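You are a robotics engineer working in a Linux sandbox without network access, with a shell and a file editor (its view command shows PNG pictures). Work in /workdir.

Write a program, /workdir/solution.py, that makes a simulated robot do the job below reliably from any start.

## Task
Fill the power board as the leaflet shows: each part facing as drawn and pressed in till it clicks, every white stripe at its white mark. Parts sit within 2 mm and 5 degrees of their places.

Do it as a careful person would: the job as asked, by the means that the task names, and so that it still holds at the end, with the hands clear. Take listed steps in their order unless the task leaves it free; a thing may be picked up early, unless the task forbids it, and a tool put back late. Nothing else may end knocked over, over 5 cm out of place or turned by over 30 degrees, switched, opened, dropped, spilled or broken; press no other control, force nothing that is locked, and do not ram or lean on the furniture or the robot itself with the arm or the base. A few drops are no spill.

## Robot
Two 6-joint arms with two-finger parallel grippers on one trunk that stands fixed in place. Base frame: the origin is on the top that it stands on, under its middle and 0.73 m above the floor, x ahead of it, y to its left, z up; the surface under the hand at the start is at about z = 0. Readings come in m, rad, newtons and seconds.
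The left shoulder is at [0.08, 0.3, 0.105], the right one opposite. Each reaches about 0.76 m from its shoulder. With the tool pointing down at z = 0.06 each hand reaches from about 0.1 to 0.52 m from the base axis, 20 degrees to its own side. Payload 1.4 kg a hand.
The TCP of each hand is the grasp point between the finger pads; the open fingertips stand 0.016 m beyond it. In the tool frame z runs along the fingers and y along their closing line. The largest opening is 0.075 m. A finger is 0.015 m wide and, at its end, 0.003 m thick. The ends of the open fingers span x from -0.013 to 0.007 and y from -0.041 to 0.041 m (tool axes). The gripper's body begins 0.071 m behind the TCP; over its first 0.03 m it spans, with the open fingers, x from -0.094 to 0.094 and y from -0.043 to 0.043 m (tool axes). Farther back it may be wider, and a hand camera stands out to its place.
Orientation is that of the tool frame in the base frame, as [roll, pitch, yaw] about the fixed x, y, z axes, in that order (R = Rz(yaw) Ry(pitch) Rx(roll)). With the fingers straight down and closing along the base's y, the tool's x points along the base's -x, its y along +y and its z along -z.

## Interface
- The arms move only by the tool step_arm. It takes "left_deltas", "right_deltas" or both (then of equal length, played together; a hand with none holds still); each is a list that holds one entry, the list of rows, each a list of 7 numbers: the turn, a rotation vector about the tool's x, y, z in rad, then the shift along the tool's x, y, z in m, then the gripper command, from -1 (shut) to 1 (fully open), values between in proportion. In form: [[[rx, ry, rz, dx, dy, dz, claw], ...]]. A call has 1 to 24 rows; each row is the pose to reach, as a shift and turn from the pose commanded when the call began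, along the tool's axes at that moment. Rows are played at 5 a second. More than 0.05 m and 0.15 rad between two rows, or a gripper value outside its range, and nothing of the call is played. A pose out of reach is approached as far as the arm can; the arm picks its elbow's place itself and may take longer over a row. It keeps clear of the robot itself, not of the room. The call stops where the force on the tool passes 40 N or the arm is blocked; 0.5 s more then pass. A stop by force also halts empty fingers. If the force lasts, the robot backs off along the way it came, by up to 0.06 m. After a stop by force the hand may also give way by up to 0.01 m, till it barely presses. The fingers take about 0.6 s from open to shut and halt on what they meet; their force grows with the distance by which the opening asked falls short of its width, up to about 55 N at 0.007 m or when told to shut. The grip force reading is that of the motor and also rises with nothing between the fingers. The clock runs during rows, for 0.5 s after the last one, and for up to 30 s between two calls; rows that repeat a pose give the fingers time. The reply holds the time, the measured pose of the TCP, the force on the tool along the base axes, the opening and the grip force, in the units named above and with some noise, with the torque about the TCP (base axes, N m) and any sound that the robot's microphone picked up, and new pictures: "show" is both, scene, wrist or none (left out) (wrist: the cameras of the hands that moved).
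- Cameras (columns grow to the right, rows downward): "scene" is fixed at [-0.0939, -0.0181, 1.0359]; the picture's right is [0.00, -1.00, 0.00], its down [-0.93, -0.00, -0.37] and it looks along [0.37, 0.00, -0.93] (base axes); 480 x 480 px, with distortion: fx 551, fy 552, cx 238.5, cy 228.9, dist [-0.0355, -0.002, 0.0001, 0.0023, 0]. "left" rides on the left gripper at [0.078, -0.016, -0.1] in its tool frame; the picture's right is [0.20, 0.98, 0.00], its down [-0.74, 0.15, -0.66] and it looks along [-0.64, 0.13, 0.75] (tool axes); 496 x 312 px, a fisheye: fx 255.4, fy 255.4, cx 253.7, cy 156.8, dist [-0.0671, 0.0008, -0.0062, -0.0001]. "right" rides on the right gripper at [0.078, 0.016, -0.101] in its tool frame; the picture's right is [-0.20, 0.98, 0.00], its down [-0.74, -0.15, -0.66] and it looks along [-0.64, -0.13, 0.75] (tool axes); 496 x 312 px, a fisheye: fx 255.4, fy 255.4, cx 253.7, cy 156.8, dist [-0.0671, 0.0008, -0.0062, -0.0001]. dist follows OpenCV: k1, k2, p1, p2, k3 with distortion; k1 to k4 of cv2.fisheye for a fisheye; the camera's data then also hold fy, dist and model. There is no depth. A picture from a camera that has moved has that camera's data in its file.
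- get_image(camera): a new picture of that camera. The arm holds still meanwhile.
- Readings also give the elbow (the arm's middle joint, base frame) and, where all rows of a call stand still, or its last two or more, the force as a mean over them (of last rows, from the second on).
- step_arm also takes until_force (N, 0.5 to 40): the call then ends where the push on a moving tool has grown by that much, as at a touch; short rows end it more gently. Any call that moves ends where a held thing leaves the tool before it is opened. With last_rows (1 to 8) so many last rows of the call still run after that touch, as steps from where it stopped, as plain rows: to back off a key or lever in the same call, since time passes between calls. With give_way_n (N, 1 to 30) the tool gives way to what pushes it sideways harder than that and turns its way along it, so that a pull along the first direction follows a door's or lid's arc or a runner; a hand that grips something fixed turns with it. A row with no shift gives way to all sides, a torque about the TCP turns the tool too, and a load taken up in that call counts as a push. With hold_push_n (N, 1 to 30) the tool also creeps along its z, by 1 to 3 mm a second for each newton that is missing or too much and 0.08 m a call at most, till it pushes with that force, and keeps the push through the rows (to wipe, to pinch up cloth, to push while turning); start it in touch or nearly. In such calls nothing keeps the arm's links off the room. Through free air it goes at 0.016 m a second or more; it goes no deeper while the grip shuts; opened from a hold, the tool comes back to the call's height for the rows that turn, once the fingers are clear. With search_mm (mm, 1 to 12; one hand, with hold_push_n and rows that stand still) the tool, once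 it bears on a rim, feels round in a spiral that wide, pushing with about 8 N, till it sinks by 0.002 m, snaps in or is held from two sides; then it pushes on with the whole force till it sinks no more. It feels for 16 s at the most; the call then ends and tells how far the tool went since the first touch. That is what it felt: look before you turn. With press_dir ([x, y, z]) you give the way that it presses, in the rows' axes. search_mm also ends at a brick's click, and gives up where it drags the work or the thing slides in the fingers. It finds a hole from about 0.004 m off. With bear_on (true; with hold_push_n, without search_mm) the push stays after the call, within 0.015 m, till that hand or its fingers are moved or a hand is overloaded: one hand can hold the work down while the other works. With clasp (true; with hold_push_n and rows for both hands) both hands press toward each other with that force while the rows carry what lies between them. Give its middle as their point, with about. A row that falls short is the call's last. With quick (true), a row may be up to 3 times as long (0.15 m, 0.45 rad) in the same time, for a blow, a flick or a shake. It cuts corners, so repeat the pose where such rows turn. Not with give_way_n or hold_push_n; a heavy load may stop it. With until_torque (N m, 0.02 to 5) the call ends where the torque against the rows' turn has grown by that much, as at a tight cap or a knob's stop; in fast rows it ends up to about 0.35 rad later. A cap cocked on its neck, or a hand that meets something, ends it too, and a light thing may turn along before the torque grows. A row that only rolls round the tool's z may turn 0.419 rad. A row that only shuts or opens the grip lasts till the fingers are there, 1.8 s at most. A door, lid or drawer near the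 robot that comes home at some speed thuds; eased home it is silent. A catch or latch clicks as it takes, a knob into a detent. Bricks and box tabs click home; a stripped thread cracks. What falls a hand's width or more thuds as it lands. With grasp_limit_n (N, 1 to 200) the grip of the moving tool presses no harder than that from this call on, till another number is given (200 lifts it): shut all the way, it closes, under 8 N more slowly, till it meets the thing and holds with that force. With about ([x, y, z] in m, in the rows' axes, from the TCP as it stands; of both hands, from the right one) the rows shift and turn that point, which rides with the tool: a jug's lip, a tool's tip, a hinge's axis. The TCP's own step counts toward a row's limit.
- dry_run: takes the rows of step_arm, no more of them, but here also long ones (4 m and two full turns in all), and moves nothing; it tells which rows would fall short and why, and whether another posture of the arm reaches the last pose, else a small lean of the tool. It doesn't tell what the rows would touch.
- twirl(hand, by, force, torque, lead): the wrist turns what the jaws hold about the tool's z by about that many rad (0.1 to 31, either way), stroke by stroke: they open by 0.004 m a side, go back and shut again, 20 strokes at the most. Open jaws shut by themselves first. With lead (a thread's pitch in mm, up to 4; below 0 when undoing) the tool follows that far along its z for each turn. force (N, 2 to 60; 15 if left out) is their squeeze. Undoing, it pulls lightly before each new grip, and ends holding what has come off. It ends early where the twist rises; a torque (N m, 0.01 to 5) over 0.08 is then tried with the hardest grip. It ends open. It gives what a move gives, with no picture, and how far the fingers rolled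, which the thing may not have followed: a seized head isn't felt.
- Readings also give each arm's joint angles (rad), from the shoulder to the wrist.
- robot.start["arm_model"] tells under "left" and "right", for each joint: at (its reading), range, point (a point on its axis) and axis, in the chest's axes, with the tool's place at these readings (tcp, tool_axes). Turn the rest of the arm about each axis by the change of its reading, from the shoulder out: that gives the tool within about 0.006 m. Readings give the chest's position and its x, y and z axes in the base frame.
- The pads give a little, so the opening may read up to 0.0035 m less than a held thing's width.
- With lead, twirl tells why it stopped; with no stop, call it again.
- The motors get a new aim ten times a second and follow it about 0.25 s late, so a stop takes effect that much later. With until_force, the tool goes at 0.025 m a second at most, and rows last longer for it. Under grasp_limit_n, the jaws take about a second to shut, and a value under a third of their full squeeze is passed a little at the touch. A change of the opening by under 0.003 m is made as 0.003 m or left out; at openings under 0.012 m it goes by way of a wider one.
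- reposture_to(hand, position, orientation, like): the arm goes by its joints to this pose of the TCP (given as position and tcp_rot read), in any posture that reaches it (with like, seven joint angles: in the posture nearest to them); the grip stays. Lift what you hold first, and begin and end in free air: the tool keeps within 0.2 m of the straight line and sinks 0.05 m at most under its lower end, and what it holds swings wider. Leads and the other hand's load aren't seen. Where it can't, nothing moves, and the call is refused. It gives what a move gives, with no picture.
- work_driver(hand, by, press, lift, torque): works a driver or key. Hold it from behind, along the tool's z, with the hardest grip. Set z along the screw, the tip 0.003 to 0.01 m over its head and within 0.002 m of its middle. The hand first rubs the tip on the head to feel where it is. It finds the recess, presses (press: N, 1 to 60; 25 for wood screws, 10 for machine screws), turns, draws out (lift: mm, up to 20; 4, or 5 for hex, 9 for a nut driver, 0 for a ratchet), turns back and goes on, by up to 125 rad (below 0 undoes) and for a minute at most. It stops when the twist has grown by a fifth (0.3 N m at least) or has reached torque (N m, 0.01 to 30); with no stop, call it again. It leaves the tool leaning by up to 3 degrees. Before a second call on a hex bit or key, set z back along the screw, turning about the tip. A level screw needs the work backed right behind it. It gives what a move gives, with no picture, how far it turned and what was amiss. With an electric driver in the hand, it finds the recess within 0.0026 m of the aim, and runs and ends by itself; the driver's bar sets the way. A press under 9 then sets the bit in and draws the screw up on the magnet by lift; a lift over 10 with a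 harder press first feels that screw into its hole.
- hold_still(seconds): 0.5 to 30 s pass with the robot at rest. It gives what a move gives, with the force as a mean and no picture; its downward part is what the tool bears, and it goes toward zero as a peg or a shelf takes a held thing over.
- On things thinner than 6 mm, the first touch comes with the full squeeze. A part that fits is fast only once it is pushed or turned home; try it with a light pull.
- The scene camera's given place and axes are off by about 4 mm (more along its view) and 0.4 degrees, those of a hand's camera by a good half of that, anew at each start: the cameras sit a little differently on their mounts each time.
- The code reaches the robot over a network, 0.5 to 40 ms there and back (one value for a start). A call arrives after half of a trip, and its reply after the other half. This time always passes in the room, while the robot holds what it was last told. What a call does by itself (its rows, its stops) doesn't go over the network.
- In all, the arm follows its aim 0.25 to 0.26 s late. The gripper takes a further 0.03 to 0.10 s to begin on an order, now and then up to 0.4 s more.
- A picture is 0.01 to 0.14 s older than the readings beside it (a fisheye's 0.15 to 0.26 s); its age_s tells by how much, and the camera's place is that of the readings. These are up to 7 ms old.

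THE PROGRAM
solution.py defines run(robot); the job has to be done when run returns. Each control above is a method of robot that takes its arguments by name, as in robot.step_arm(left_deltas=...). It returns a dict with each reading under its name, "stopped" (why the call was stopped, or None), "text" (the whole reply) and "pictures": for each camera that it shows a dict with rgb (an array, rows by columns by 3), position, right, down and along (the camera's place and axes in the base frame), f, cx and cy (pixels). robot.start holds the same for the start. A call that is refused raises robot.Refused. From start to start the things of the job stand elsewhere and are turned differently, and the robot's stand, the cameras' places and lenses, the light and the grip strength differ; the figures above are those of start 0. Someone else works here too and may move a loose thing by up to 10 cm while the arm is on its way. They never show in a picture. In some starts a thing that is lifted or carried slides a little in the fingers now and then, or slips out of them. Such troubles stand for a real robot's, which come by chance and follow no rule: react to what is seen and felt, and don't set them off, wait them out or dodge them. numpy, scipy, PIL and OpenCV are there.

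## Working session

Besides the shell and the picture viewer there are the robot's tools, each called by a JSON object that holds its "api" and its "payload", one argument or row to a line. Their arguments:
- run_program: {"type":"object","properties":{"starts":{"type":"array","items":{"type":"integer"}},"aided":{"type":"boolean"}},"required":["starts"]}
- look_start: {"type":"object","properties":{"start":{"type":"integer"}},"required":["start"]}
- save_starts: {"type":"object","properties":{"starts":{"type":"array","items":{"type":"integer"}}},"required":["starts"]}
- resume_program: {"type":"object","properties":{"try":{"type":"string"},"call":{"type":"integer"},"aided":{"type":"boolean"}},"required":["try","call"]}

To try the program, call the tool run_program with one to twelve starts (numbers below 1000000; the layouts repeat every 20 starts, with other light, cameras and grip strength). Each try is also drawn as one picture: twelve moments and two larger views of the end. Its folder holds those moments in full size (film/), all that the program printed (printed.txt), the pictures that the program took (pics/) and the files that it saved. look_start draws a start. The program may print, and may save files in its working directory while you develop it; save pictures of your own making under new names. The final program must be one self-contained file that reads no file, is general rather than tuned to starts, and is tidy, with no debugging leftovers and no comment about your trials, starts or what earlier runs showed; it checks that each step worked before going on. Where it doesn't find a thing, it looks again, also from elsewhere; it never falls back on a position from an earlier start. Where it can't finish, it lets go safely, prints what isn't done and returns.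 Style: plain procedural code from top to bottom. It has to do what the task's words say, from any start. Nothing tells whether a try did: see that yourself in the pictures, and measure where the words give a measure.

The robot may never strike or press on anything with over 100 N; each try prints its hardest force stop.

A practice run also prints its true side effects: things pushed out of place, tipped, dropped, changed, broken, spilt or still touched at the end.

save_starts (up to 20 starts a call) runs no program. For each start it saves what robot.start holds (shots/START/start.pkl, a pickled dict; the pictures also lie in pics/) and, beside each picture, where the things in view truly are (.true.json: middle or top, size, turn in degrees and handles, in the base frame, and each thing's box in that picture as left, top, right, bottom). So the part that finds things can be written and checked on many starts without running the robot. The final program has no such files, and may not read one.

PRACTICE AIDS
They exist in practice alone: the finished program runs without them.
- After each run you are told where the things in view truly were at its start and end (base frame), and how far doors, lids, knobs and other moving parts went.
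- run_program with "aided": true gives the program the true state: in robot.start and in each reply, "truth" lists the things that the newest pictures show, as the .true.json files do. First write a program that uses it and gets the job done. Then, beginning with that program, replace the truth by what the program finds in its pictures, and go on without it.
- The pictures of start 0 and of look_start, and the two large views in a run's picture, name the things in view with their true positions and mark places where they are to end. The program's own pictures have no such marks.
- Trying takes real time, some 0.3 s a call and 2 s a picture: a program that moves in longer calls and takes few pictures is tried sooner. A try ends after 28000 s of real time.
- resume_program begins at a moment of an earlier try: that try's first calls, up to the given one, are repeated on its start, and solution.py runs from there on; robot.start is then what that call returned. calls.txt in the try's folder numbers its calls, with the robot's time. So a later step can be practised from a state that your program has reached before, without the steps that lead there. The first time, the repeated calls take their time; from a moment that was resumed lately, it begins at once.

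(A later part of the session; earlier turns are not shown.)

```bash
cd /workdir; cat src/60_handling.py
```

```text
# ---------------------------------------------------------------- handling

def parked(hand):
    return joints_for(hand, pose(turn(0.3 * SIDE[hand] * Z) @ turn(-0.3 * Y) @ np.diag([-1, 1, -1]), [0.3, 0.42 * SIDE[hand], 0.17]))


def park(hand):
    return abs(true_joints(hand) - parked(hand)).max() < 0.06 or travel(hand, parked(hand), rest=1)


def reach(hand, G):
    """Brings the hand to the pose G, and the other arm out of its way."""
    goal, other = joints_for(hand, G), OTHER[hand]
    if not within_limits(goal, 0):
        return False
    if ball_distance(body_balls(hand, goal), body_balls(other, true_joints(other))) < 0.07:
        park(other)
    return travel(hand, goal) or (park(other) and travel(hand, goal)) or (park(hand) and travel(hand, goal))


def pose_over(hand, G, way):
    """A pose some centimetres from G along the way, leant and set outward if need be, from which the arm can travel freely."""
    outward = unit((G[:3, 3] - shoulder(hand)) * [1, 1, 0])
    height, lean, out = grid(np.arange(0.02, 0.1, 0.01), np.array([0, 0.1, 0.2, 0.3, -0.15, -0.3]), np.array([0, 0.4]))
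    poses = pose(Rotation.from_rotvec(lean[:, None] * np.cross(outward, Z)).as_matrix() @ G[:3, :3],
                 G[:3, 3] + height[:, None] * (way + out[:, None] * outward))
    q = joints_for(hand, poses)
    worth = np.minimum(clearance(hand, q, all_blocks()), 0.022) - 0.02 * abs(lean) - 0.015 * out - 0.1 * abs(height - 0.05)
    return poses[np.where(within_limits(q, 0.03), worth, -1).argmax()]


def back_away(hand, way, distance=0.015):
    """Draws the hand straight back a little, and then on into free air."""
    G = true_tool(hand)
    glide(hand, shift(distance * way) @ G, 0.006, 0)
    glide(hand, pose_over(hand, G, way), rest=0)


def steering(view):
    """What takes a pose as a hand's picture has it into the pose to command."""
    return true_tool(view.hand) @ inverse(tool_in(view, view.hand))


def hold(hand, thing, T):
    thing.hand, thing.pose, now.held[hand], now.gripped[hand] = hand, inverse(T), thing, width_of(hand)


def let_go(hand, wider):
    thing, now.held[hand] = now.held[hand], None
    if thing.hand == hand:
        thing.hand, thing.pose, thing.clearness = None, inverse(board_pose()) @ pose_of(thing), None
    grip(hand, min(now.gripped[hand] + 0.002 + wider, WIDEST))


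def close_on(hand, grasp, opening):
    """Shuts the fingers, and opens them again unless they have come to the width of the grasp."""
    if -0.005 < grip(hand, 0) - grasp.width < 0.002:
        return True
    grip(hand, opening)
    return False


def differs(thing, A, B, distance, angle):
    """Whether two poses of a thing lie farther apart than this."""
    return np.linalg.norm(carry(A, thing.model.middle) - carry(B, thing.model.middle)) > distance or np.linalg.norm(gap(A, B)[:3]) > angle


def pull_out(hand, pad):
    """Draws the held part's pins out of a pad while the other hand holds that down. Where they don't come out, it lets the part go. Tells whether they have."""
    other, start, point, free = OTHER[hand], true_tool(hand), pose_of(now.held[hand])[:3, 3], False
    options = pinnings(other, pad, now.held[hand])
    costs = pinning_costs(options, hand, start, width_of(hand))
    grip(other, 0)
    if np.isfinite(costs.min()) and travel(other, joints_for(other, shift(0.035 * Z) @ options.G[costs.argmin()])):
        G = options.G[costs.argmin()]
        glide(other, G, 0.008, free=False)
        push(other, carry(G, 0.016 * Z), 26)
        pinned = true_tool(other)[2, 3]
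        for force in (6, 9, 12, 12, 14, 14, 16, 16, 18, 18, 20, 20):
            push(hand, point, -force)
            tipped = true_tool(other)[2, 3] - pinned > 0.005
            free = true_tool(hand)[2, 3] - start[2, 3] > 0.014 and not tipped
            if free or tipped:
                break
        glide(hand, shift(0.035 * free * Z) @ start, 0.008, free=False)
        push(other, carry(G, 0.016 * Z), 0)
        glide(other, shift(0.035 * Z) @ G, rest=0)
    park(other)
    if not free:
        let_go(hand, 0.012)
    return free


def pick(hand, thing, grasp):
    """Takes the thing up. Gives None where it does not lie as planned, else whether the grasp worked."""
    planned, back_out = pose_of(thing), -grasp.G[:3, 2]
    park(OTHER[hand])
    grip(hand, grasp.opening)
    if not reach(hand, pose_over(hand, planned @ grasp.approach, unit(Z + back_out))):
        return False
    for back in (0.025, 0.004):
        view = look(hand)
        check_things(view, thing)
        outline = min(pose_of(thing) @ flips_of(thing.kind), key=lambda P: np.linalg.norm(gap(P, planned)[:3]))
        flipped = differs(thing, planned, pose_of(thing), 1, 0.5) and not thing.fumbles
        if thing.clearness is None or flipped or differs(thing, planned, outline, 0.008, 0.17):
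            if back < 0.01:
                back_away(hand, back_out)
            return None
        G = steering(view) @ outline @ grasp.approach
        if glide(hand, G @ shift(-back * Z)):
            back_away(hand, back_out)
            return False
        settle(hand, G @ shift(-back * Z), 0.0015)
    glide(hand, G, free=False)
    if not close_on(hand, grasp, grasp.opening):
        back_away(hand, back_out)
        return False
    pad = pad_under(thing)
    hold(hand, thing, inverse(pose_of(thing)) @ outline @ grasp.T)
    free = pad is None or pull_out(hand, pad)
    back_away(hand, Z)
    if free:
        hold_look(hand, 1.3)
    return free


def hand_over(giver, thing, way):
    """Passes the thing to the other hand. Gives None where it does not sit as planned, else whether the new grasp worked."""
    taker, planned, opening = OTHER[giver], thing.pose, min(way.take.width + 0.014, WIDEST)
    grip(taker, opening)
    if not (reach(giver, way.P @ inverse(thing.pose)) and travel(taker, joints_for(taker, pose_of(thing) @ way.take.T @ shift(-0.045 * Z)))):
        return False
    hold_look(giver)
    for back in (0.022, 0):
        view = look(taker)
        score, P = refit([view], thing, spread_about(thing.model, pose_of(thing), 0.03, 0.003), back > 0)
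        if differs(thing, planned, thing.pose, 0.005, 0.14) or score < 0.1:
            glide(taker, true_tool(taker) @ shift(-0.025 * Z), rest=0)
            return None if score >= 0.1 else False
        G = steering(view) @ P @ way.take.T @ shift(-back * Z)
        arrived = not glide(taker, G) and miss_of(taker, G) < 0.008
        if not arrived:
            break
        settle(taker, G, 0.0012)
    if not (arrived and close_on(taker, way.take, opening)):
        glide(taker, true_tool(taker) @ shift(-0.045 * Z), rest=0)
        hold_look(giver, 1.3)
        return False
    hold(taker, thing, way.take.T)
    let_go(giver, 0.009)
    glide(giver, true_tool(giver) @ shift(-0.05 * Z), rest=0)
    glide(taker, true_tool(taker) @ shift(-0.03 * Z))
    hold_look(taker)
    return True


def shove(hand, thing, plan):
    """Sets the shut fingertips behind the part or on it, and moves it along the bench."""
    planned, load = middle_of(thing), -4 * Z * plan.on_top
    park(OTHER[hand])
    grip(hand, 0)
    if reach(hand, pose_over(hand, plan.G, Z)):
        for height in (0.025, 0.004 * plan.on_top):
            view = look(hand)
            check_things(view, thing)
            G = steering(view) @ shift(middle_of(thing) - planned) @ plan.G
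            glide(hand, shift(height * Z) @ G)
            settle(hand, shift(height * Z) @ G, 0.0015)
        J = jacobian(hand, true_joints(hand), shift(G[:3, 3] + 0.016 * G[:3, 2]))[3:]
        start, end = (shift(J / STIFFNESS @ J.T @ (load + pull * unit(plan.way)) + load / 2000 + pull * plan.way) @ G for pull in (0, 1))
        path = joints_for(hand, np.r_[[start], line(start, end)])
        if np.isfinite(path).all():
            follow(hand, path, 0.004, 0.07, 2, free=False)
            moved = (true_tool(hand) - G)[:3, 3] * [1, 1, 0] - 0.004 * unit(plan.way)
            thing.pose = inverse(board_pose()) @ shift(moved * (0.5 if plan.on_top else 1)) @ pose_of(thing)
        back_away(hand, Z)
    grip(hand, 0.03)


def put_down(hand):
    """Lays the held thing on the freest piece of bench that the hand can reach."""
    thing, blocks = now.held[hand], all_blocks()
    x, y, lean, roll = grid(np.arange(0.16, 0.45, 0.03), SIDE[hand] * np.arange(0, 0.36, 0.03), np.array([-0.4, 0, 0.4]), np.arange(-2, 3) * 0.7)
    R = turns(2, np.arctan2(y - shoulder(hand)[1], x - shoulder(hand)[0]) + roll) @ turns(1, lean) @ np.diag([-1, 1, -1])
    low = np.r_[carry(thing.pose, thing.model.corners), hand_balls(hand, width_of(hand))[:, :3] + 0.002 * Z]
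    G = pose(R, np.stack([x, y, 0.001 - (R[:, 2] @ low.T).min(1)], -1))
    G = G[reachable(hand, G, 0.03, 0.1)]
    middles = carry(G @ thing.pose, thing.model.middle[None])[:, 0]
    room = np.minimum(clearance(hand, joints_for(hand, G), blocks[1:]), 0.025) - 0.5 * middles[:, 2] - np.maximum(0.17 - middles[:, 0], 0) \
        + 0.7 * np.minimum(block_distances(np.insert(middles, 3, 0, -1)[:, None], blocks[1:])[:, 0], 0.07)
    for k in np.argsort(-room)[:4]:
        if reach(hand, pose_over(hand, G[k], Z)):
            glide(hand, G[k], 0.008, free=False)
            break
    let_go(hand, 0.014)
    back_away(hand, Z)


# ---------------------------------------------------------------- pressing parts home

def seat_of(kind):
    """The height over its place at which a part stands when it misses, its play along x and y, and its pins' reach."""
    reach = {"control card": 27, "rectifier": 19}.get(kind, 16)
    return np.array([*{"fuse": (7, 1.4, 1), "control card": (7.4, 0.9, 1)}.get(kind, (4.7, 1.1, 1.1)), reach]) * MM


def back_off(hand, G, point):
    """A small change of every joint that lifts the point by 4 mm and otherwise only turns the tool about it."""
    twists = now.chance.normal(size=(1500, 3)) * 0.023
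    steps = np.linalg.solve(jacobian(hand, joints_for(hand, G), shift(point)), np.c_[twists, np.tile(0.004 * Z, (len(twists), 1))].T).T
    stirred = np.minimum(abs(steps) / [0.011, 0.018, 0.018, 0.018, 0.018, 0.018], 1).min(1)
    return steps[(stirred - 6 * np.linalg.norm(twists, axis=1) - (steps[:, 1] > 0) - 1.0 * ~within_limits(joints_for(hand, G) + steps, 0.015)).argmax()]


def peck(hand, G, point, step):
    """Sets the tool down lightly at the pose G. Each joint comes in from the same side every time, so friction errs alike."""
    q, way = joints_for(hand, G), -np.sign(step)
    ahead, back = (leads(hand, q, sign * way) + sign * way * BACKLASH for sign in (1, -1))
    up = np.eye(6)[1] * -0.003 / np.hypot(*(point - shoulder(hand))[:2])
    hover = q - joint_errors(hand, q) + up + ahead
    first = hover - ahead + step + back
    rows = [*spaced(hand, np.array([now.aim[hand], first]), 0.03, 0.1), first, *np.linspace(hover + step, hover, 4), hover, hover,
            *[hover - k * up for k in (1, 2, 3.2, 3.2)]]
    now.strained[hand] = True
    return play({hand: np.clip(rows, LIMITS[:, 0] + 0.003, LIMITS[:, 1] - 0.003)})


def sight_errors(thing, view):
    """Draws of how far (x, y, z, heading) a held part may truly be from where its hand's camera sees it."""
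    ray = unit(carry(pose_in(view, thing), thing.model.middle) - view.camera[:3, 3])
    across = 0.00035 if view.marks >= 6 else 0.0007
    draws = now.chance.normal(size=(2000, 4)) * [across, across, across, 0.025 if thing.kind == "capacitor" else 0.008]
    draws[:, :3] += (0.0004 if view.paired else 0.001) * now.chance.normal(size=(2000, 1)) * ray
    return draws * np.where(np.arange(2000) % 5 == 0, 2.5, 1)[:, None]


def best_aim(kind, errors, misses):
    """Where to set the part down next (x, y, z, heading), given where it has come to stand without entering."""
    touch, play_x, play_y, arm = seat_of(kind)

    def astray(v):
        return np.hypot(v[..., 0] / play_x, v[..., 1] / play_y) + abs(v[..., 3]) * arm / play_x

    weights = np.ones(len(errors))
    for miss in misses:
        weights *= 1 - 0.8 / (1 + astray(miss + errors) ** 8)
    if misses and kind != "fuse":
        weights *= np.exp(-0.5 * ((np.median([miss[2] for miss in misses]) + errors[:, 2] - touch) / 0.0003) ** 2) + 0.01
    weights /= weights.sum()
    aims = -np.r_[[weights @ errors], errors[now.chance.choice(len(errors), 100, p=weights)]]
    return aims[(np.exp(-0.5 * (astray(aims[:, None] + errors) / 1.2) ** 2) @ weights).argmax()]


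def offset_from(place, view):
    """How far (x, y, z, heading) a hand's picture has the held part from its place."""
    return gap(place_pose(place), pose_in(view, now.held[view.hand]))[[3, 4, 5, 2]]


def press(hand, point, stands=lambda: False, twist=0):
    """Pushes ever harder at the point till the part clicks, unless it proves under a mild push to stand on its pins.
    A twist turns it to and fro meanwhile. Tells whether it clicked."""
    clicks, height = now.clicks, true_tool(hand)[2, 3]
    for force, turned in [(7, 0), (12, 0), (17, 0), (22, 0)] + [(22, k * twist) for k in (1, -2, 1) if twist] + [(26, 0), (30, 0), (34, 0)]:
        if push(hand, point, force, turned) or now.clicks > clicks or height - true_tool(hand)[2, 3] > 0.018 or (force == 12 and stands()):
            break
    push(hand, point, 0)
    return now.clicks > clicks


def press_on_top(hand, thing, place):
    """Lets go of the fuse on its clips and, if it stays there, pushes it home with the shut fingertips."""
    clicks = now.clicks
    let_go(hand, 0.006)
    glide(hand, shift(0.016 * Z) @ true_tool(hand), 0.006, 0)
    grip(hand, 0)
    view = look(hand)
    score, P = refit([view], thing, spread_about(thing.model, pose_of(thing), 0.03, 0.002))
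    R, top = true_tool(hand)[:3, :3], carry(steering(view) @ P, thing.model.middle) + 0.005 * Z
    G = pose(R, top - R @ (PAD + 0.008 * Z))
    if score > 0.65 and abs(carry(inverse(place_pose(place)) @ P, thing.model.middle)[:2]).max() < 0.004:
        glide(hand, shift(0.004 * Z) @ G)
        settle(hand, shift(0.004 * Z) @ G, 0.0015)
        glide(hand, shift(-0.002 * Z) @ G, 0.004, free=False)
        if now.clicks == clicks:
            press(hand, top)


def seek_and_press(hand, thing, place, view):
    """Sets the held part down on its place, again and again, till it enters and can be pressed home.
    Gives None where it has slid too far in the fingers, else whether it clicked."""
    (touch, play_x, play_y, _), watched, planned, clicks = seat_of(thing.kind), view.paired, thing.pose, now.clicks
    steer, errors, misses, bias = steering(view), sight_errors(thing, view), [], np.zeros(4)
    step = back_off(hand, true_tool(hand), pose_of(thing)[:3, 3])
    for tries in range(1, 9):
        aim = best_aim(thing.kind, errors, misses)
        P = steer @ place_pose(place) @ pose(turn((aim - bias)[3] * Z), (aim - bias)[:3] + (THROAT if thing.kind == "fuse" else touch) * Z)
        if not within_limits(joints_for(hand, P @ inverse(thing.pose)), 0) or peck(hand, P @ inverse(thing.pose), P[:3, 3], step):
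            break
        view = hold_look(hand, 0.5, watched)
        landed = offset_from(place, view)
        if now.clicks > clicks or view.score < 0.1 or landed[2] > touch + 0.012:
            break
        if differs(thing, planned, thing.pose, 0.006, 0.2):
            return None
        if thing.kind == "fuse":
            if abs(landed[0]) < play_x and abs(landed[1]) < play_y and landed[2] < touch + 0.001:
                press_on_top(hand, thing, place)
                break
        elif np.hypot(*(landed - aim)[:2]) < 0.003:
            standing = max(landed[2] - 0.0009, touch - 0.0022)
            if press(hand, pose_of(thing)[:3, 3], lambda: offset_from(place, hold_look(hand, 0.5, watched))[2] > standing, 0.07 * (thing.kind == "capacitor")):
                break
        misses.append(landed)
        bias += np.clip(landed - aim, [-0.003, -0.003, 0, -0.05], [0.003, 0.003, 0, 0.05]) * max(0.9 / tries, 0.35)
        glide(hand, shift(max(touch + aim[2] + 0.005 - landed[2], 0.003) * Z) @ true_tool(hand), 0.004, 0)
        if not now.sure[hand]:
            glide(hand, shift(0.01 * Z) @ true_tool(hand), 0.004, 0)
            set_aim(hand)
    return now.clicks > clicks


def insert(hand, thing, place, grasp):
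    """Brings the held part over its place and presses it home. Gives None where it does not sit in the fingers as planned, else whether it clicked."""
    thing.pose = thing.pose @ inverse(grasp.same)
    planned, over = thing.pose, shift((seat_of(thing.kind)[0] + 0.008) * Z) @ place_pose(place)
    if not reach(hand, pose_over(hand, over @ inverse(thing.pose), Z)):
        return False
    view = hold_look(hand)
    if differs(thing, planned, thing.pose, 0.004, 0.15):
        return None
    glide(hand, steering(view) @ over @ inverse(thing.pose))
    watched = watch(OTHER[hand], thing)
    if not watched:
        park(OTHER[hand])
    view = hold_look(hand, 1, watched)
    clicked = None if differs(thing, planned, thing.pose, 0.006, 0.2) else seek_and_press(hand, thing, place, view)
    if clicked:
        if thing.hand:
            let_go(hand, 0.007)
        thing.place, thing.pose = place, inverse(board_pose()) @ place_pose(place)
    back_away(hand, Z)
    return clicked
```

```bash
cd /workdir; cat src/30_motion.py src/45_looking.py
```

```text
# ---------------------------------------------------------------- motion

# How far an aim must lead a moving joint (mrad): friction, friction per N m of load, offset, offset per N m; and the doubt of each.
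LEADS = np.array([[5, 0, 0, 0], [5.5, 2.2, 0, 0], [5, 2.1, 0, -0.8], [11, 4, 0, 0], [12, 8, 0, 0], [12, 0, 0, 0]]) * MM
LEAD_DOUBTS = np.array([[2, 0, 1, 0], [3, 0.6, 2, 0.6], [3, 0.6, 2, 0.8], [3, 6, 2, 6], [4, 8, 2, 8], [4, 0, 2, 0]]) * MM
STIFFNESS = np.array([80, 80, 80, 10, 10, 10])
WIDEST = 0.075


def note(reply):
    now.reading, now.clicks = reply, now.clicks + ("snap" in reply["text"])
    return reply


def check_loads():
    """Raises InterruptedError where a held thing has left the fingers."""
    for hand, thing in now.held.items():
        if thing and width_of(hand) < 0.5 * now.gripped[hand]:
            now.held[hand] = None
            lose(thing)
            raise InterruptedError(f"the {thing.kind} has slipped out of the fingers")


def play(aims, opening=None, **options):
    """Commands the hands through rows of joint angles; aims and opening are keyed by hand. Returns why it stopped."""
    now.opening.update(opening or {})
    count, first = max(len(rows) for rows in aims.values()), 0
    aims = {hand: np.array([rows[min(i, len(rows) - 1)] for i in range(count)]) for hand, rows in aims.items()}
    while first < count:
        deltas, last = {}, min(first + 24, count)
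        for hand, rows in aims.items():
            origin, claw = tool_pose(hand, now.aim[hand]), float(np.clip(2 * now.opening[hand] / WIDEST - 1, -1, 1))
            deltas[hand] = [gap(origin, G).tolist() + [claw] for G in tool_pose(hand, rows[first:last])]
            last = min([last] + [first + i for i, row in enumerate(deltas[hand]) if np.linalg.norm(row[:3]) > 2.5])
        try:
            reply = note(now.robot.step_arm(**{hand + "_deltas": [rows[:last - first]] for hand, rows in deltas.items()}, **options))
        except now.robot.Refused as refusal:
            return str(refusal)
        trouble = reply["stopped"] or ("out of reach" if "out of reach" in reply["text"] else None)
        for hand in HANDS:
            if reply["stopped"] or (trouble and hand in aims):
                now.aim[hand], now.sure[hand] = read_joints(hand), False
            elif hand in aims:
                now.aim[hand] = aims[hand][last - 1]
        check_loads()
        if trouble:
            return trouble
        first = last
    return None


def spaced(hand, path, shift_step, turn_step):
    """Rows along a path of joint angles, no farther apart than the steps."""
    fine = np.concatenate([np.linspace(a, b, 12, endpoint=False) for a, b in zip(path, path[1:])] + [path[-1:]])
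    G = tool_pose(hand, fine)
    D = inverse(G[:-1]) @ G[1:]
    turned = np.arccos(np.clip((np.trace(D[:, :3, :3], axis1=1, axis2=2) - 1) / 2, -1, 1))
    steps = np.maximum.reduce([np.linalg.norm(D[:, :3, 3], axis=1) / shift_step, turned / turn_step,
                               abs(np.diff(fine, axis=0)).max(1) / (1.2 * turn_step)])
    along = np.r_[0, np.cumsum(steps + 1e-9)]
    pace = np.r_[0.5, np.ones(max(int(along[-1] - 0.3), 0)), 0.6, 0.2]
    wanted = np.cumsum(pace) / pace.sum() * along[-1]
    return np.stack([np.interp(wanted, along, fine[:, j]) for j in range(6)], -1)


def lead_terms(hand, q, way):
    torques = np.r_[0, weight_torques(hand, q), 0]
    return np.stack([way, way * abs(torques), np.ones(6), torques], -1)


def leads(hand, q, way):
    """How far the aims must lie beyond the joints to move them this way, as learnt from the latest moves."""
    terms = lead_terms(hand, q, way)
    expected = (terms * LEADS).sum(1)
    for j in range(6):
        moves = [move for move in now.moves[hand][-80:] if move.telling[j]]
        if moves:
            F, places = np.array([terms[j]] + [move.terms[j] for move in moves]), np.array([q] + [move.q for move in moves])
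            near = np.exp(-((places[:, None] - places) ** 2).sum(-1) / 0.4 ** 2)
            K = F * LEAD_DOUBTS[j] ** 2 @ F.T + 0.0025 ** 2 * (near * (1 + np.outer(F[:, 0], F[:, 0])) + 1.5 * np.eye(len(F)))
            expected[j] += K[0, 1:] @ np.linalg.solve(K[1:, 1:], [move.strain[j] for move in moves] - F[1:] @ LEADS[j])
    return expected


def follow(hand, path, shift_step, turn_step, rest, free=True, **options):
    """Makes the true joint angles follow the path, leading each joint by its friction. Returns why it stopped."""
    start, read = true_joints(hand), read_joints(hand)
    rows = spaced(hand, np.array([start, *path]), shift_step, turn_step)
    steps = np.diff(np.r_[[start], rows], axis=0)
    errors = np.linspace(joint_errors(hand, read), joint_errors(hand, rows[-1]), len(rows) + 1)[1:]
    lead = np.where(steps > 0, *[leads(hand, rows[-1], way * np.ones(6)) + way * BACKLASH for way in (1, -1)])
    aims = np.where(abs(rows - start).max(0) > 0.001, rows - errors + lead, now.aim[hand])
    aims = list(np.clip(aims, LIMITS[:, 0] + 0.003, LIMITS[:, 1] - 0.003))
    now.strained[hand] = not free
    trouble = play({hand: aims + aims[-1:] * rest}, **options)
    if free and now.sure[hand] and not trouble:
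        q, way = read_joints(hand), np.sign(steps[-1])
        telling = ((q - read) * way > 0.006) & (steps[-3:].sum(0) * way > 0.006)
        now.moves[hand].append(Record(q=q, terms=lead_terms(hand, q, way), strain=now.aim[hand] - q, telling=telling))
    return trouble


def travel(hand, goal, rest=3):
    """Moves the arm briskly through free air to these true joint angles. Tells whether it got there."""
    for attempt in range(3):
        if not now.sure[hand]:
            set_aim(hand)
        path = find_way(hand, goal, all_blocks())
        if path is not None and not follow(hand, path, 0.07 / (1 + attempt), 0.28 / (1 + attempt), rest, quick=True):
            return True
    return False


def line(A, B, count=5):
    """Poses along the straight way from A to B."""
    v = gap(A, B)
    return np.array([A @ nudge(v * k / count) for k in range(1, count + 1)])


def glide(hand, G, step=0.012, rest=3, **options):
    """Moves the tool straight to the true pose G."""
    path = joints_for(hand, line(true_tool(hand), G))
    path = path[np.isfinite(path).all(1)]
    return follow(hand, path, step, 0.07, rest, **options) if len(path) else "out of reach"


def miss_of(hand, G, weights=(0.02, 0.02, 0.03, 1, 1, 1)):
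    """How far the tool is from the pose G; a turn counts by what it does a little way off."""
    return np.linalg.norm(gap(true_tool(hand), G) * weights)


def settle(hand, G, tolerance=0.001, weights=(0.02, 0.02, 0.03, 1, 1, 1), tries=5):
    """Works off what friction has left between the tool and the pose G. Joints move in small jerks, so it stirs as few as will do."""
    for _ in range(tries):
        q, here = true_joints(hand), true_tool(hand)
        miss, J = gap(here, G) * weights, jacobian(hand, q, here) * np.array(weights)[:, None]
        choices = []
        for moving in np.stack(grid(*[(0, 1)] * 6), -1):
            step = np.linalg.solve((J * moving).T @ (J * moving) + 0.02 ** 2 * np.eye(6), (J * moving).T @ miss)
            if (abs(step) >= 0.003 * moving).all() and within_limits(q + step, 0.015):
                choices.append((((miss - J @ step) ** 2).sum() + ((J * moving * 0.0025) ** 2).sum() + ((0.03 * step) ** 2).sum(), step))
        step = min(choices, key=lambda choice: choice[0])[1] if choices else np.zeros(6)
        if np.linalg.norm(miss) < tolerance or not step.any() or follow(hand, [q + step], 0.02, 0.1, 0):
            break
    return miss_of(hand, G, weights) < 2 * tolerance


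def push(hand, point, force, twist=0):
    """Bears down on what the tool touches at the point with this force, by straining each joint as much as that takes. The twist turns it about the upright."""
    q, J = read_joints(hand), jacobian(hand, true_joints(hand), shift(point))
    strain = -force * J[5] / STIFFNESS
    way = np.clip(strain / 0.01, -1, 1) * [1, 1, 1, 0, 0, 0]
    aim = np.clip(q + strain + leads(hand, q, way) + np.linalg.lstsq(J, twist * np.eye(6)[2], 0.005)[0], LIMITS[:, 0] + 0.003, LIMITS[:, 1] - 0.003)
    count = max(3, int(abs(aim - now.aim[hand]).sum() / 0.1) + 1)
    now.strained[hand] = True
    return play({hand: [*np.linspace(now.aim[hand], aim, count + 1)[1:], aim]})


def grip(hand, opening):
    """Opens or shuts the fingers and gives the width that they come to."""
    play({hand: [now.aim[hand]] * 3}, {hand: opening})
    return width_of(hand)


def set_aim(hand):
    """Gives the arm an absolute aim where it stands, so that what it is commanded is known again."""
    q = np.clip(read_joints(hand), LIMITS[:, 0] + 0.02, LIMITS[:, 1] - 0.02)
    G = inverse(now.base[hand]) @ tool_pose(hand, q)
    try:
        note(now.robot.reposture_to(hand=hand, position=G[:3, 3].tolist(), orientation=Rotation.from_matrix(G[:3, :3]).as_euler("xyz").tolist()))
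        now.aim[hand], now.sure[hand] = q, True
    except now.robot.Refused:
        pass


def robot_balls(view):
    """The balls of both arms, those of the picture's own hand placed by its camera."""
    sets = [arm_balls(hand, true_joints(hand)) for hand in HANDS if hand != view.hand]
    return np.concatenate(sets + [move_balls(tool_in(view, hand), hand_balls(hand, width_of(hand))) for hand in HANDS])


def tool_in(view, hand):
    return view.camera @ inverse(camera_mount(hand)) if hand == view.hand else true_tool(hand)


def pose_in(view, thing):
    return tool_in(view, thing.hand) @ thing.pose if thing.hand else pose_of(thing)


def blocks_in(view, but=None):
    return [b for thing in now.things if thing is not but for b in thing_blocks(thing, pose_in(view, thing))]


def make_view(name, picture):
    view = Record(hand=name, lens=now.lens[name], marks=0, rgb=picture["rgb"].astype(np.float32))
    view.grey = view.rgb[..., :2].mean(-1)
    if name == "scene":
        view.camera = given_place(picture) if now.scene is None else board_pose() @ now.scene
    else:
        view.q, view.camera = taut_joints(name), true_tool(name) @ camera_mount(name)
    view.free = np.float32(depth_image(view, robot_balls(view), blocks_in(view)) > 5)
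    if name != "scene":
        place_view(view)
    view.balls = robot_balls(view)
    prepare(view)
    return view


def look(name):
    """A new picture. Pictures are older than the readings, so an arm that still trails far behind its aim first gets time to come to rest."""
    if name in HANDS and not now.strained[name] and abs(now.aim[name] - read_joints(name)).max() > 0.035:
        play({name: [now.aim[name]] * 3})
    return make_view(name, now.robot.get_image(camera=name)["pictures"][name])


def begin(robot):
    now.robot, now.reading, now.sights, now.scene, now.clicks = robot, robot.start, [], None, 0
    now.opening, now.sure, now.held = dict.fromkeys(HANDS, WIDEST), dict.fromkeys(HANDS, False), dict.fromkeys(HANDS)
    now.moves, now.strained, now.gripped, now.clear = {hand: [] for hand in HANDS}, dict.fromkeys(HANDS, False), {}, {}
    now.chance, now.things, now.lost, now.phantoms, now.unseen = np.random.default_rng(0), [], [], [], []
    now.first_errors, now.first_spread = usual_errors()
    now.spread = now.first_spread
    set_errors(now.first_errors)
    pictures = robot.start["pictures"]
    now.lens = {name: {key: picture[key] for key in ("f", "fy", "cx", "cy", "dist", "model")} for name, picture in pictures.items()}
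    now.aim = {hand: read_joints(hand) for hand in HANDS}
    now.mount = {hand: inverse(read_tool(hand)) @ given_place(pictures[hand]) for hand in HANDS}
    for hand in HANDS:
        own = Record(lens=now.lens[hand], rgb=pictures[hand]["rgb"], camera=now.mount[hand])
        now.clear[hand] = cv2.erode(np.float32(depth_image(own, hand_balls(hand, WIDEST), []) > 5), np.ones((25, 25)), borderValue=0)


# ---------------------------------------------------------------- keeping track of things by sight

@cache
def flips_of(kind):
    """The turns, end for end and about the upright axis, that leave a part's outline much as it is."""
    if kind == "fuse" or kind not in GRIPS:
        return np.eye(4)[None]
    count, middle = {"capacitor": 36, "choke": 1}.get(kind, 2), np.array(GRIPS[kind][-1][2]) * MM
    over, spin = grid((0, np.pi), np.arange(count) * 2 * np.pi / count)
    return shift(middle) @ pose(turns(0, over) @ turns(2, spin)) @ shift(-middle)


def flip_scores(view, model, poses):
    """The log odds that one picture gives to each flip of a part. But for a capacitor's plain marks, a single picture doesn't prove much."""
    marks, pins = np.array([(marking_score(view, model, P), pin_score(view, model, P)) for P in poses]).T
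    if model.kind == "capacitor":
        return marks + pins + np.r_[tab_scores(view, poses[0]), tab_scores(view, poses[36])]
    scores = 0.6 * marks + pins + 12 * likeness(view, model, poses)[0]
    return np.maximum(scores - scores.max(), -5)


def best_flip(views, thing, P):
    """Adds what the pictures tell to the odds of each flip of the thing. Gives the likeliest flip, and the pose that goes with it."""
    flips, model, rolls = flips_of(thing.kind), thing.model, thing.kind == "capacitor"
    poses = P @ flips
    if len(flips) > 1 and not rolls:
        poses = np.array([best_near(views, model, M, spread_about(model, M, 0.03, 0.0015), 3, 60) for M in poses])
    odds = (0.7 if rolls else 0.9) * thing.odds + sum(flip_scores(view, model, poses) for view in views)
    k = (odds + 0.5 * (np.arange(len(odds)) == 0) * (not rolls)).argmax()
    order = np.einsum("aij,bij->ab", (flips[k] @ flips)[:, :3, :3], flips[:, :3, :3]).argmax(1)
    thing.odds = np.maximum(odds[order] - odds[k], -7 if rolls else -12)
    return flips[k], poses[k]


def refit(views, thing, spread, flip=False):
    """The likeness and the pose of a thing near where it is expected, or farther off if it shows much better there.
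    With flip, it may prove to lie the other way round."""
    for view in views:
        view.depth = depth_image(view, view.balls, blocks_in(view, thing))
    expected = pose_in(views[0], thing)
    near, far = best_near(views, thing.model, expected, 1.5 * spread, pull=0.012), best_near(views, thing.model, expected, 9 * spread, 6)
    surprise = np.sqrt(gap(expected, far) @ np.linalg.solve(spread, gap(expected, far)))
    P, spread = (far, 9 * spread) if np.diff(joint_likeness(views, thing.model, np.array([near, far])))[0] > 0.12 + 0.035 * surprise else (near, spread)
    if flip and len(thing.odds) > 1:
        F, P = best_flip(views, thing, P)
        thing.pose, expected, spread = thing.pose @ F, expected @ F, carry_nudge(F) @ spread @ carry_nudge(F).T
    P = fit_edges(views, thing.model, expected, spread, P)
    return joint_likeness(views, thing.model, P[None])[0], P


def between_pads(thing):
    """The pose of a held thing, set square and central between the pads."""
    across = thing.pose[1, :3]
    axis = abs(across).argmax()
    round_about = {"capacitor": 2, "fuse": 1}.get(thing.kind, axis)
    closing = np.eye(3)[axis] * np.sign(across[axis]) if axis == round_about else unit(across * (np.arange(3) != round_about))
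    middle = np.array(next((grip for grip in GRIPS[thing.kind] if grip[0] == axis), GRIPS[thing.kind][0])[2]) * MM
    P = shift(PAD) @ pose(turn(np.cross(thing.pose[:3, :3] @ closing, Y))) @ shift(-PAD) @ thing.pose
    return shift(-carry(P, middle)[1] * Y) @ P


def hold_look(hand, doubt=1, watched=False):
    """Looks how the held thing sits in the fingers, also with the other hand's camera if that watches it. Gives the hand's own picture."""
    thing, views = now.held[hand], [look(name) for name in (hand, OTHER[hand])[:1 + watched]]
    view, views = views[0], views[:1] + [second for second in views[1:] if second.marks >= 4]
    if doubt >= 1:
        thing.pose = between_pads(thing)
    spread = spread_about(thing.model, thing.pose, (0.02, 0.07 * doubt, 0.02), (0.0025 * doubt, 0.0007, 0.0025 * doubt))
    spread[2, 2] += 0.08 ** 2 * (thing.kind == "capacitor")
    (view.score, P), view.paired = refit(views, thing, spread, doubt >= 1), len(views) > 1
    noise = doubt < 1 and not view.paired and not differs(thing, pose_in(view, thing), P, 0.0015, 0.06)
    thing.pose = thing.pose @ nudge(gap(pose_in(view, thing), P) * (0.25 if noise else 1))
    return view


def lose(thing):
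    """Notes that a thing is no longer where it was thought to be."""
    now.lost.append(middle_of(thing))
    now.things = [other for other in now.things if other is not thing]


def check_things(view, wanted):
    """Fits the wanted thing and its loose neighbours anew. One that shows badly or has moved much has to be examined again."""
    for thing in [t for t in loose_parts() if np.linalg.norm(middle_of(t) - middle_of(wanted)) < 0.09]:
        view.depth = depth_image(view, view.balls, blocks_in(view, thing))
        before = pose_of(thing)
        if likeness(view, thing.model, before[None])[1][0] > (0.15 if thing is wanted else 0.6):
            score, P = refit([view], thing, spread_about(thing.model, before, (0.03, 0.03, 0.08), (0.004, 0.004, 0.001)), thing is wanted)
            if score < 0.45 * min(thing.clearness or 0.6, 0.8) / (1 + thing.fumbles) or differs(thing, before, P, 0.009, 4):
                thing.clearness = None
            else:
                thing.pose = inverse(board_pose()) @ P


# ---------------------------------------------------------------- surveying the bench

def bench_spots(wide, step=0.025):
    """Points all over the part of the bench on which things can lie."""
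    spots = np.stack(grid(np.arange(0.07, 0.58, step), now.errors[1] + np.arange(-wide, wide + 0.01, step), [0.015]), -1)
    return spots[block_distances(np.c_[spots + 0.03 * Z, np.zeros(len(spots))], fixed_blocks()) > 0]


def view_quality(hand, cameras, spots):
    """How well the hand's camera would show each spot from each pose, were nothing but its own gripper in the way."""
    seen = carry(inverse(cameras), spots)
    ranges = np.linalg.norm(seen, axis=-1)
    clear = sample(now.clear[hand], project(now.lens[hand], seen), cv2.INTER_NEAREST)
    return clear * np.minimum(0.24 / ranges, 1) ** 2 * np.clip((cameras[:, 2:3, 3] - spots[:, 2]) / ranges * 1.5 - 0.3, 0, 1)


def outlooks(hand, targets, lines, other):
    """Tool poses at which one of the lines in the camera's frame ends at its target, and the arm is clear of all things and of the other arm's balls."""
    count, chance, mount = len(targets), now.chance, camera_mount(hand)
    R = turns(2, np.arctan2(targets[:, 1] - shoulder(hand)[1], targets[:, 0] - shoulder(hand)[0]) + chance.uniform(-0.5, 0.5, count)) \
        @ turns(0, chance.uniform(-0.8, 0.8, count)) @ turns(1, chance.uniform(-1, 0.8, count)) @ np.diag([-1, 1, -1]) @ turns(2, chance.uniform(-1.9, 1.9, count))
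    G = pose(R, targets - (R @ carry(mount, lines)[..., None])[..., 0])
    G = G[within_limits(joints_for(hand, G), 0.1)][:count // 10]
    return G[clearance(hand, joints_for(hand, G), all_blocks(), other) > 0.024] if len(G) else G


def vantage(hand, spots, needs, earlier=(), near=0.2):
    """A tool pose from which the camera sees most of what is needed, unlike the earlier postures, and how much that is."""
    lines = unit([0, -0.3, 1]) * now.chance.uniform(near, 1.6 * near, (4000, 1))
    G = outlooks(hand, spots[now.chance.choice(len(spots), len(lines), p=needs / needs.sum())], lines, body_balls(OTHER[hand], parked(OTHER[hand])))
    if len(G) == 0:
        return None, 0
    worth = view_quality(hand, G @ camera_mount(hand), spots) @ needs
    for before in earlier:
        worth *= 1 - 0.8 * np.exp(-((joints_for(hand, G) - before) ** 2).sum(1) / 1.2 ** 2)
    return G[worth.argmax()], worth.max()


def unhidden(eyes, points, balls, blocks):
    """For each eye and point, whether none of the balls and blocks stands between the two."""
    probes = points[:, None] + unit(eyes[:, None] - points)[:, :, None] * np.arange(0.003, 0.12, 0.009)[:, None]
    probes = np.concatenate([probes, np.full(probes.shape[:-1] + (1,), 0.001)], -1)
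    return np.array([(ball_distance(some, balls) > 0) & (block_distances(some, blocks).min(1) > 0) for some in probes])


def watch(hand, thing):
    """Brings the free hand's camera to where it sees the board, and the held thing from another side than its holder. Tells whether it is there."""
    holder, tool, middle = thing.hand, true_tool(thing.hand), middle_of(thing)
    taken = [body_balls(holder, q) for q in (true_joints(holder), joints_for(holder, pose_over(holder, tool, Z))) if np.isfinite(q).all()]
    lines = unit(now.chance.uniform([-0.7, -0.5, 1], [0.7, -0.1, 1], (30000, 3))) * now.chance.uniform(0.16, 0.3, (30000, 1))
    G = outlooks(hand, np.tile(middle, (len(lines), 1)), lines, np.concatenate(taken))[:200]
    if len(G) == 0:
        return False
    cameras, points = G @ camera_mount(hand), carry(pose_of(thing), thing.model.edge[::len(thing.model.edge) // 25])
    eyes, balls = cameras[:, :3, 3] - middle, np.r_[arm_balls(holder, true_joints(holder)), move_balls(tool, hand_balls(holder, width_of(holder)))]
    marks = carry(board_pose(), np.array(MARKS)[::3] * [MM, MM, 0] + 0.002 * Z)
    shown = [(view_quality(hand, cameras, spots) * unhidden(cameras[:, :3, 3], spots, balls, all_blocks())).mean(1) for spots in (points, marks)]
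    across = np.linalg.norm(np.cross(unit(eyes), unit((tool @ camera_mount(holder))[:3, 3] - middle)), axis=1)
    worth = shown[0] * np.sqrt(shown[1]) * across ** 3 / np.linalg.norm(eyes, axis=1)
    return any(travel(hand, joints_for(hand, G[k])) for k in np.argsort(-worth)[:3] if worth[k] > 0)


def find_board():
    """Finds the board roughly in the fixed camera's picture. Tells whether it is there."""
    view = look("scene")
    match, camera = print_search(view, inverse(board_pose()) @ view.camera, 300, np.arange(-3, 4) * 0.04, [0])
    board = view.camera @ inverse(camera)
    now.first_errors[:4] = *board[:2, 3], BOARD_TOP, np.arctan2(board[1, 0], board[0, 0])
    set_errors(now.first_errors)
    now.scene = register(view, camera, np.diag([0.008] * 3 + [0.008] * 3) ** 2)[0] if match > 0.5 else None
    return match > 0.5


def learn_arm(hand):
    """Looks at the board from several sides to learn how the arm and its camera err. Tells whether it has seen the board."""
    marks, earlier, views = carry(board_pose(), np.array(MARKS) * [MM, MM, 0]), [], []
    for _ in range(9):
        G = vantage(hand, marks, np.ones(len(marks)), earlier)[0]
        if G is not None and reach(hand, G):
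            earlier.append(true_joints(hand))
            view = look(hand)
            views += [Record(lens=view.lens, grey=view.grey)] * (view.marks >= 18)
        if len(views) == 5:
            find_fingertips(hand, views)
            break
    return len(views) > 1


def sweep(spots, needs, most):
    """Looks at the spots from one place after another, and gives the pictures one by one."""
    for _ in range(most):
        choices = [(*vantage(hand, spots, needs + 1e-6), hand) for hand in HANDS]
        G, worth, hand = max(choices, key=lambda choice: choice[1])
        if G is None:
            continue
        quality = view_quality(hand, (G @ camera_mount(hand))[None], spots)[0]
        needs *= 1 - 0.4 * quality
        park(OTHER[hand])
        if reach(hand, G):
            view = look(hand)
            view.depth = depth_image(view, view.balls, foot_blocks())
            needs *= 1 - 0.9 * quality * in_sight(view, carry(inverse(view.camera), spots))[1]
            yield view
```

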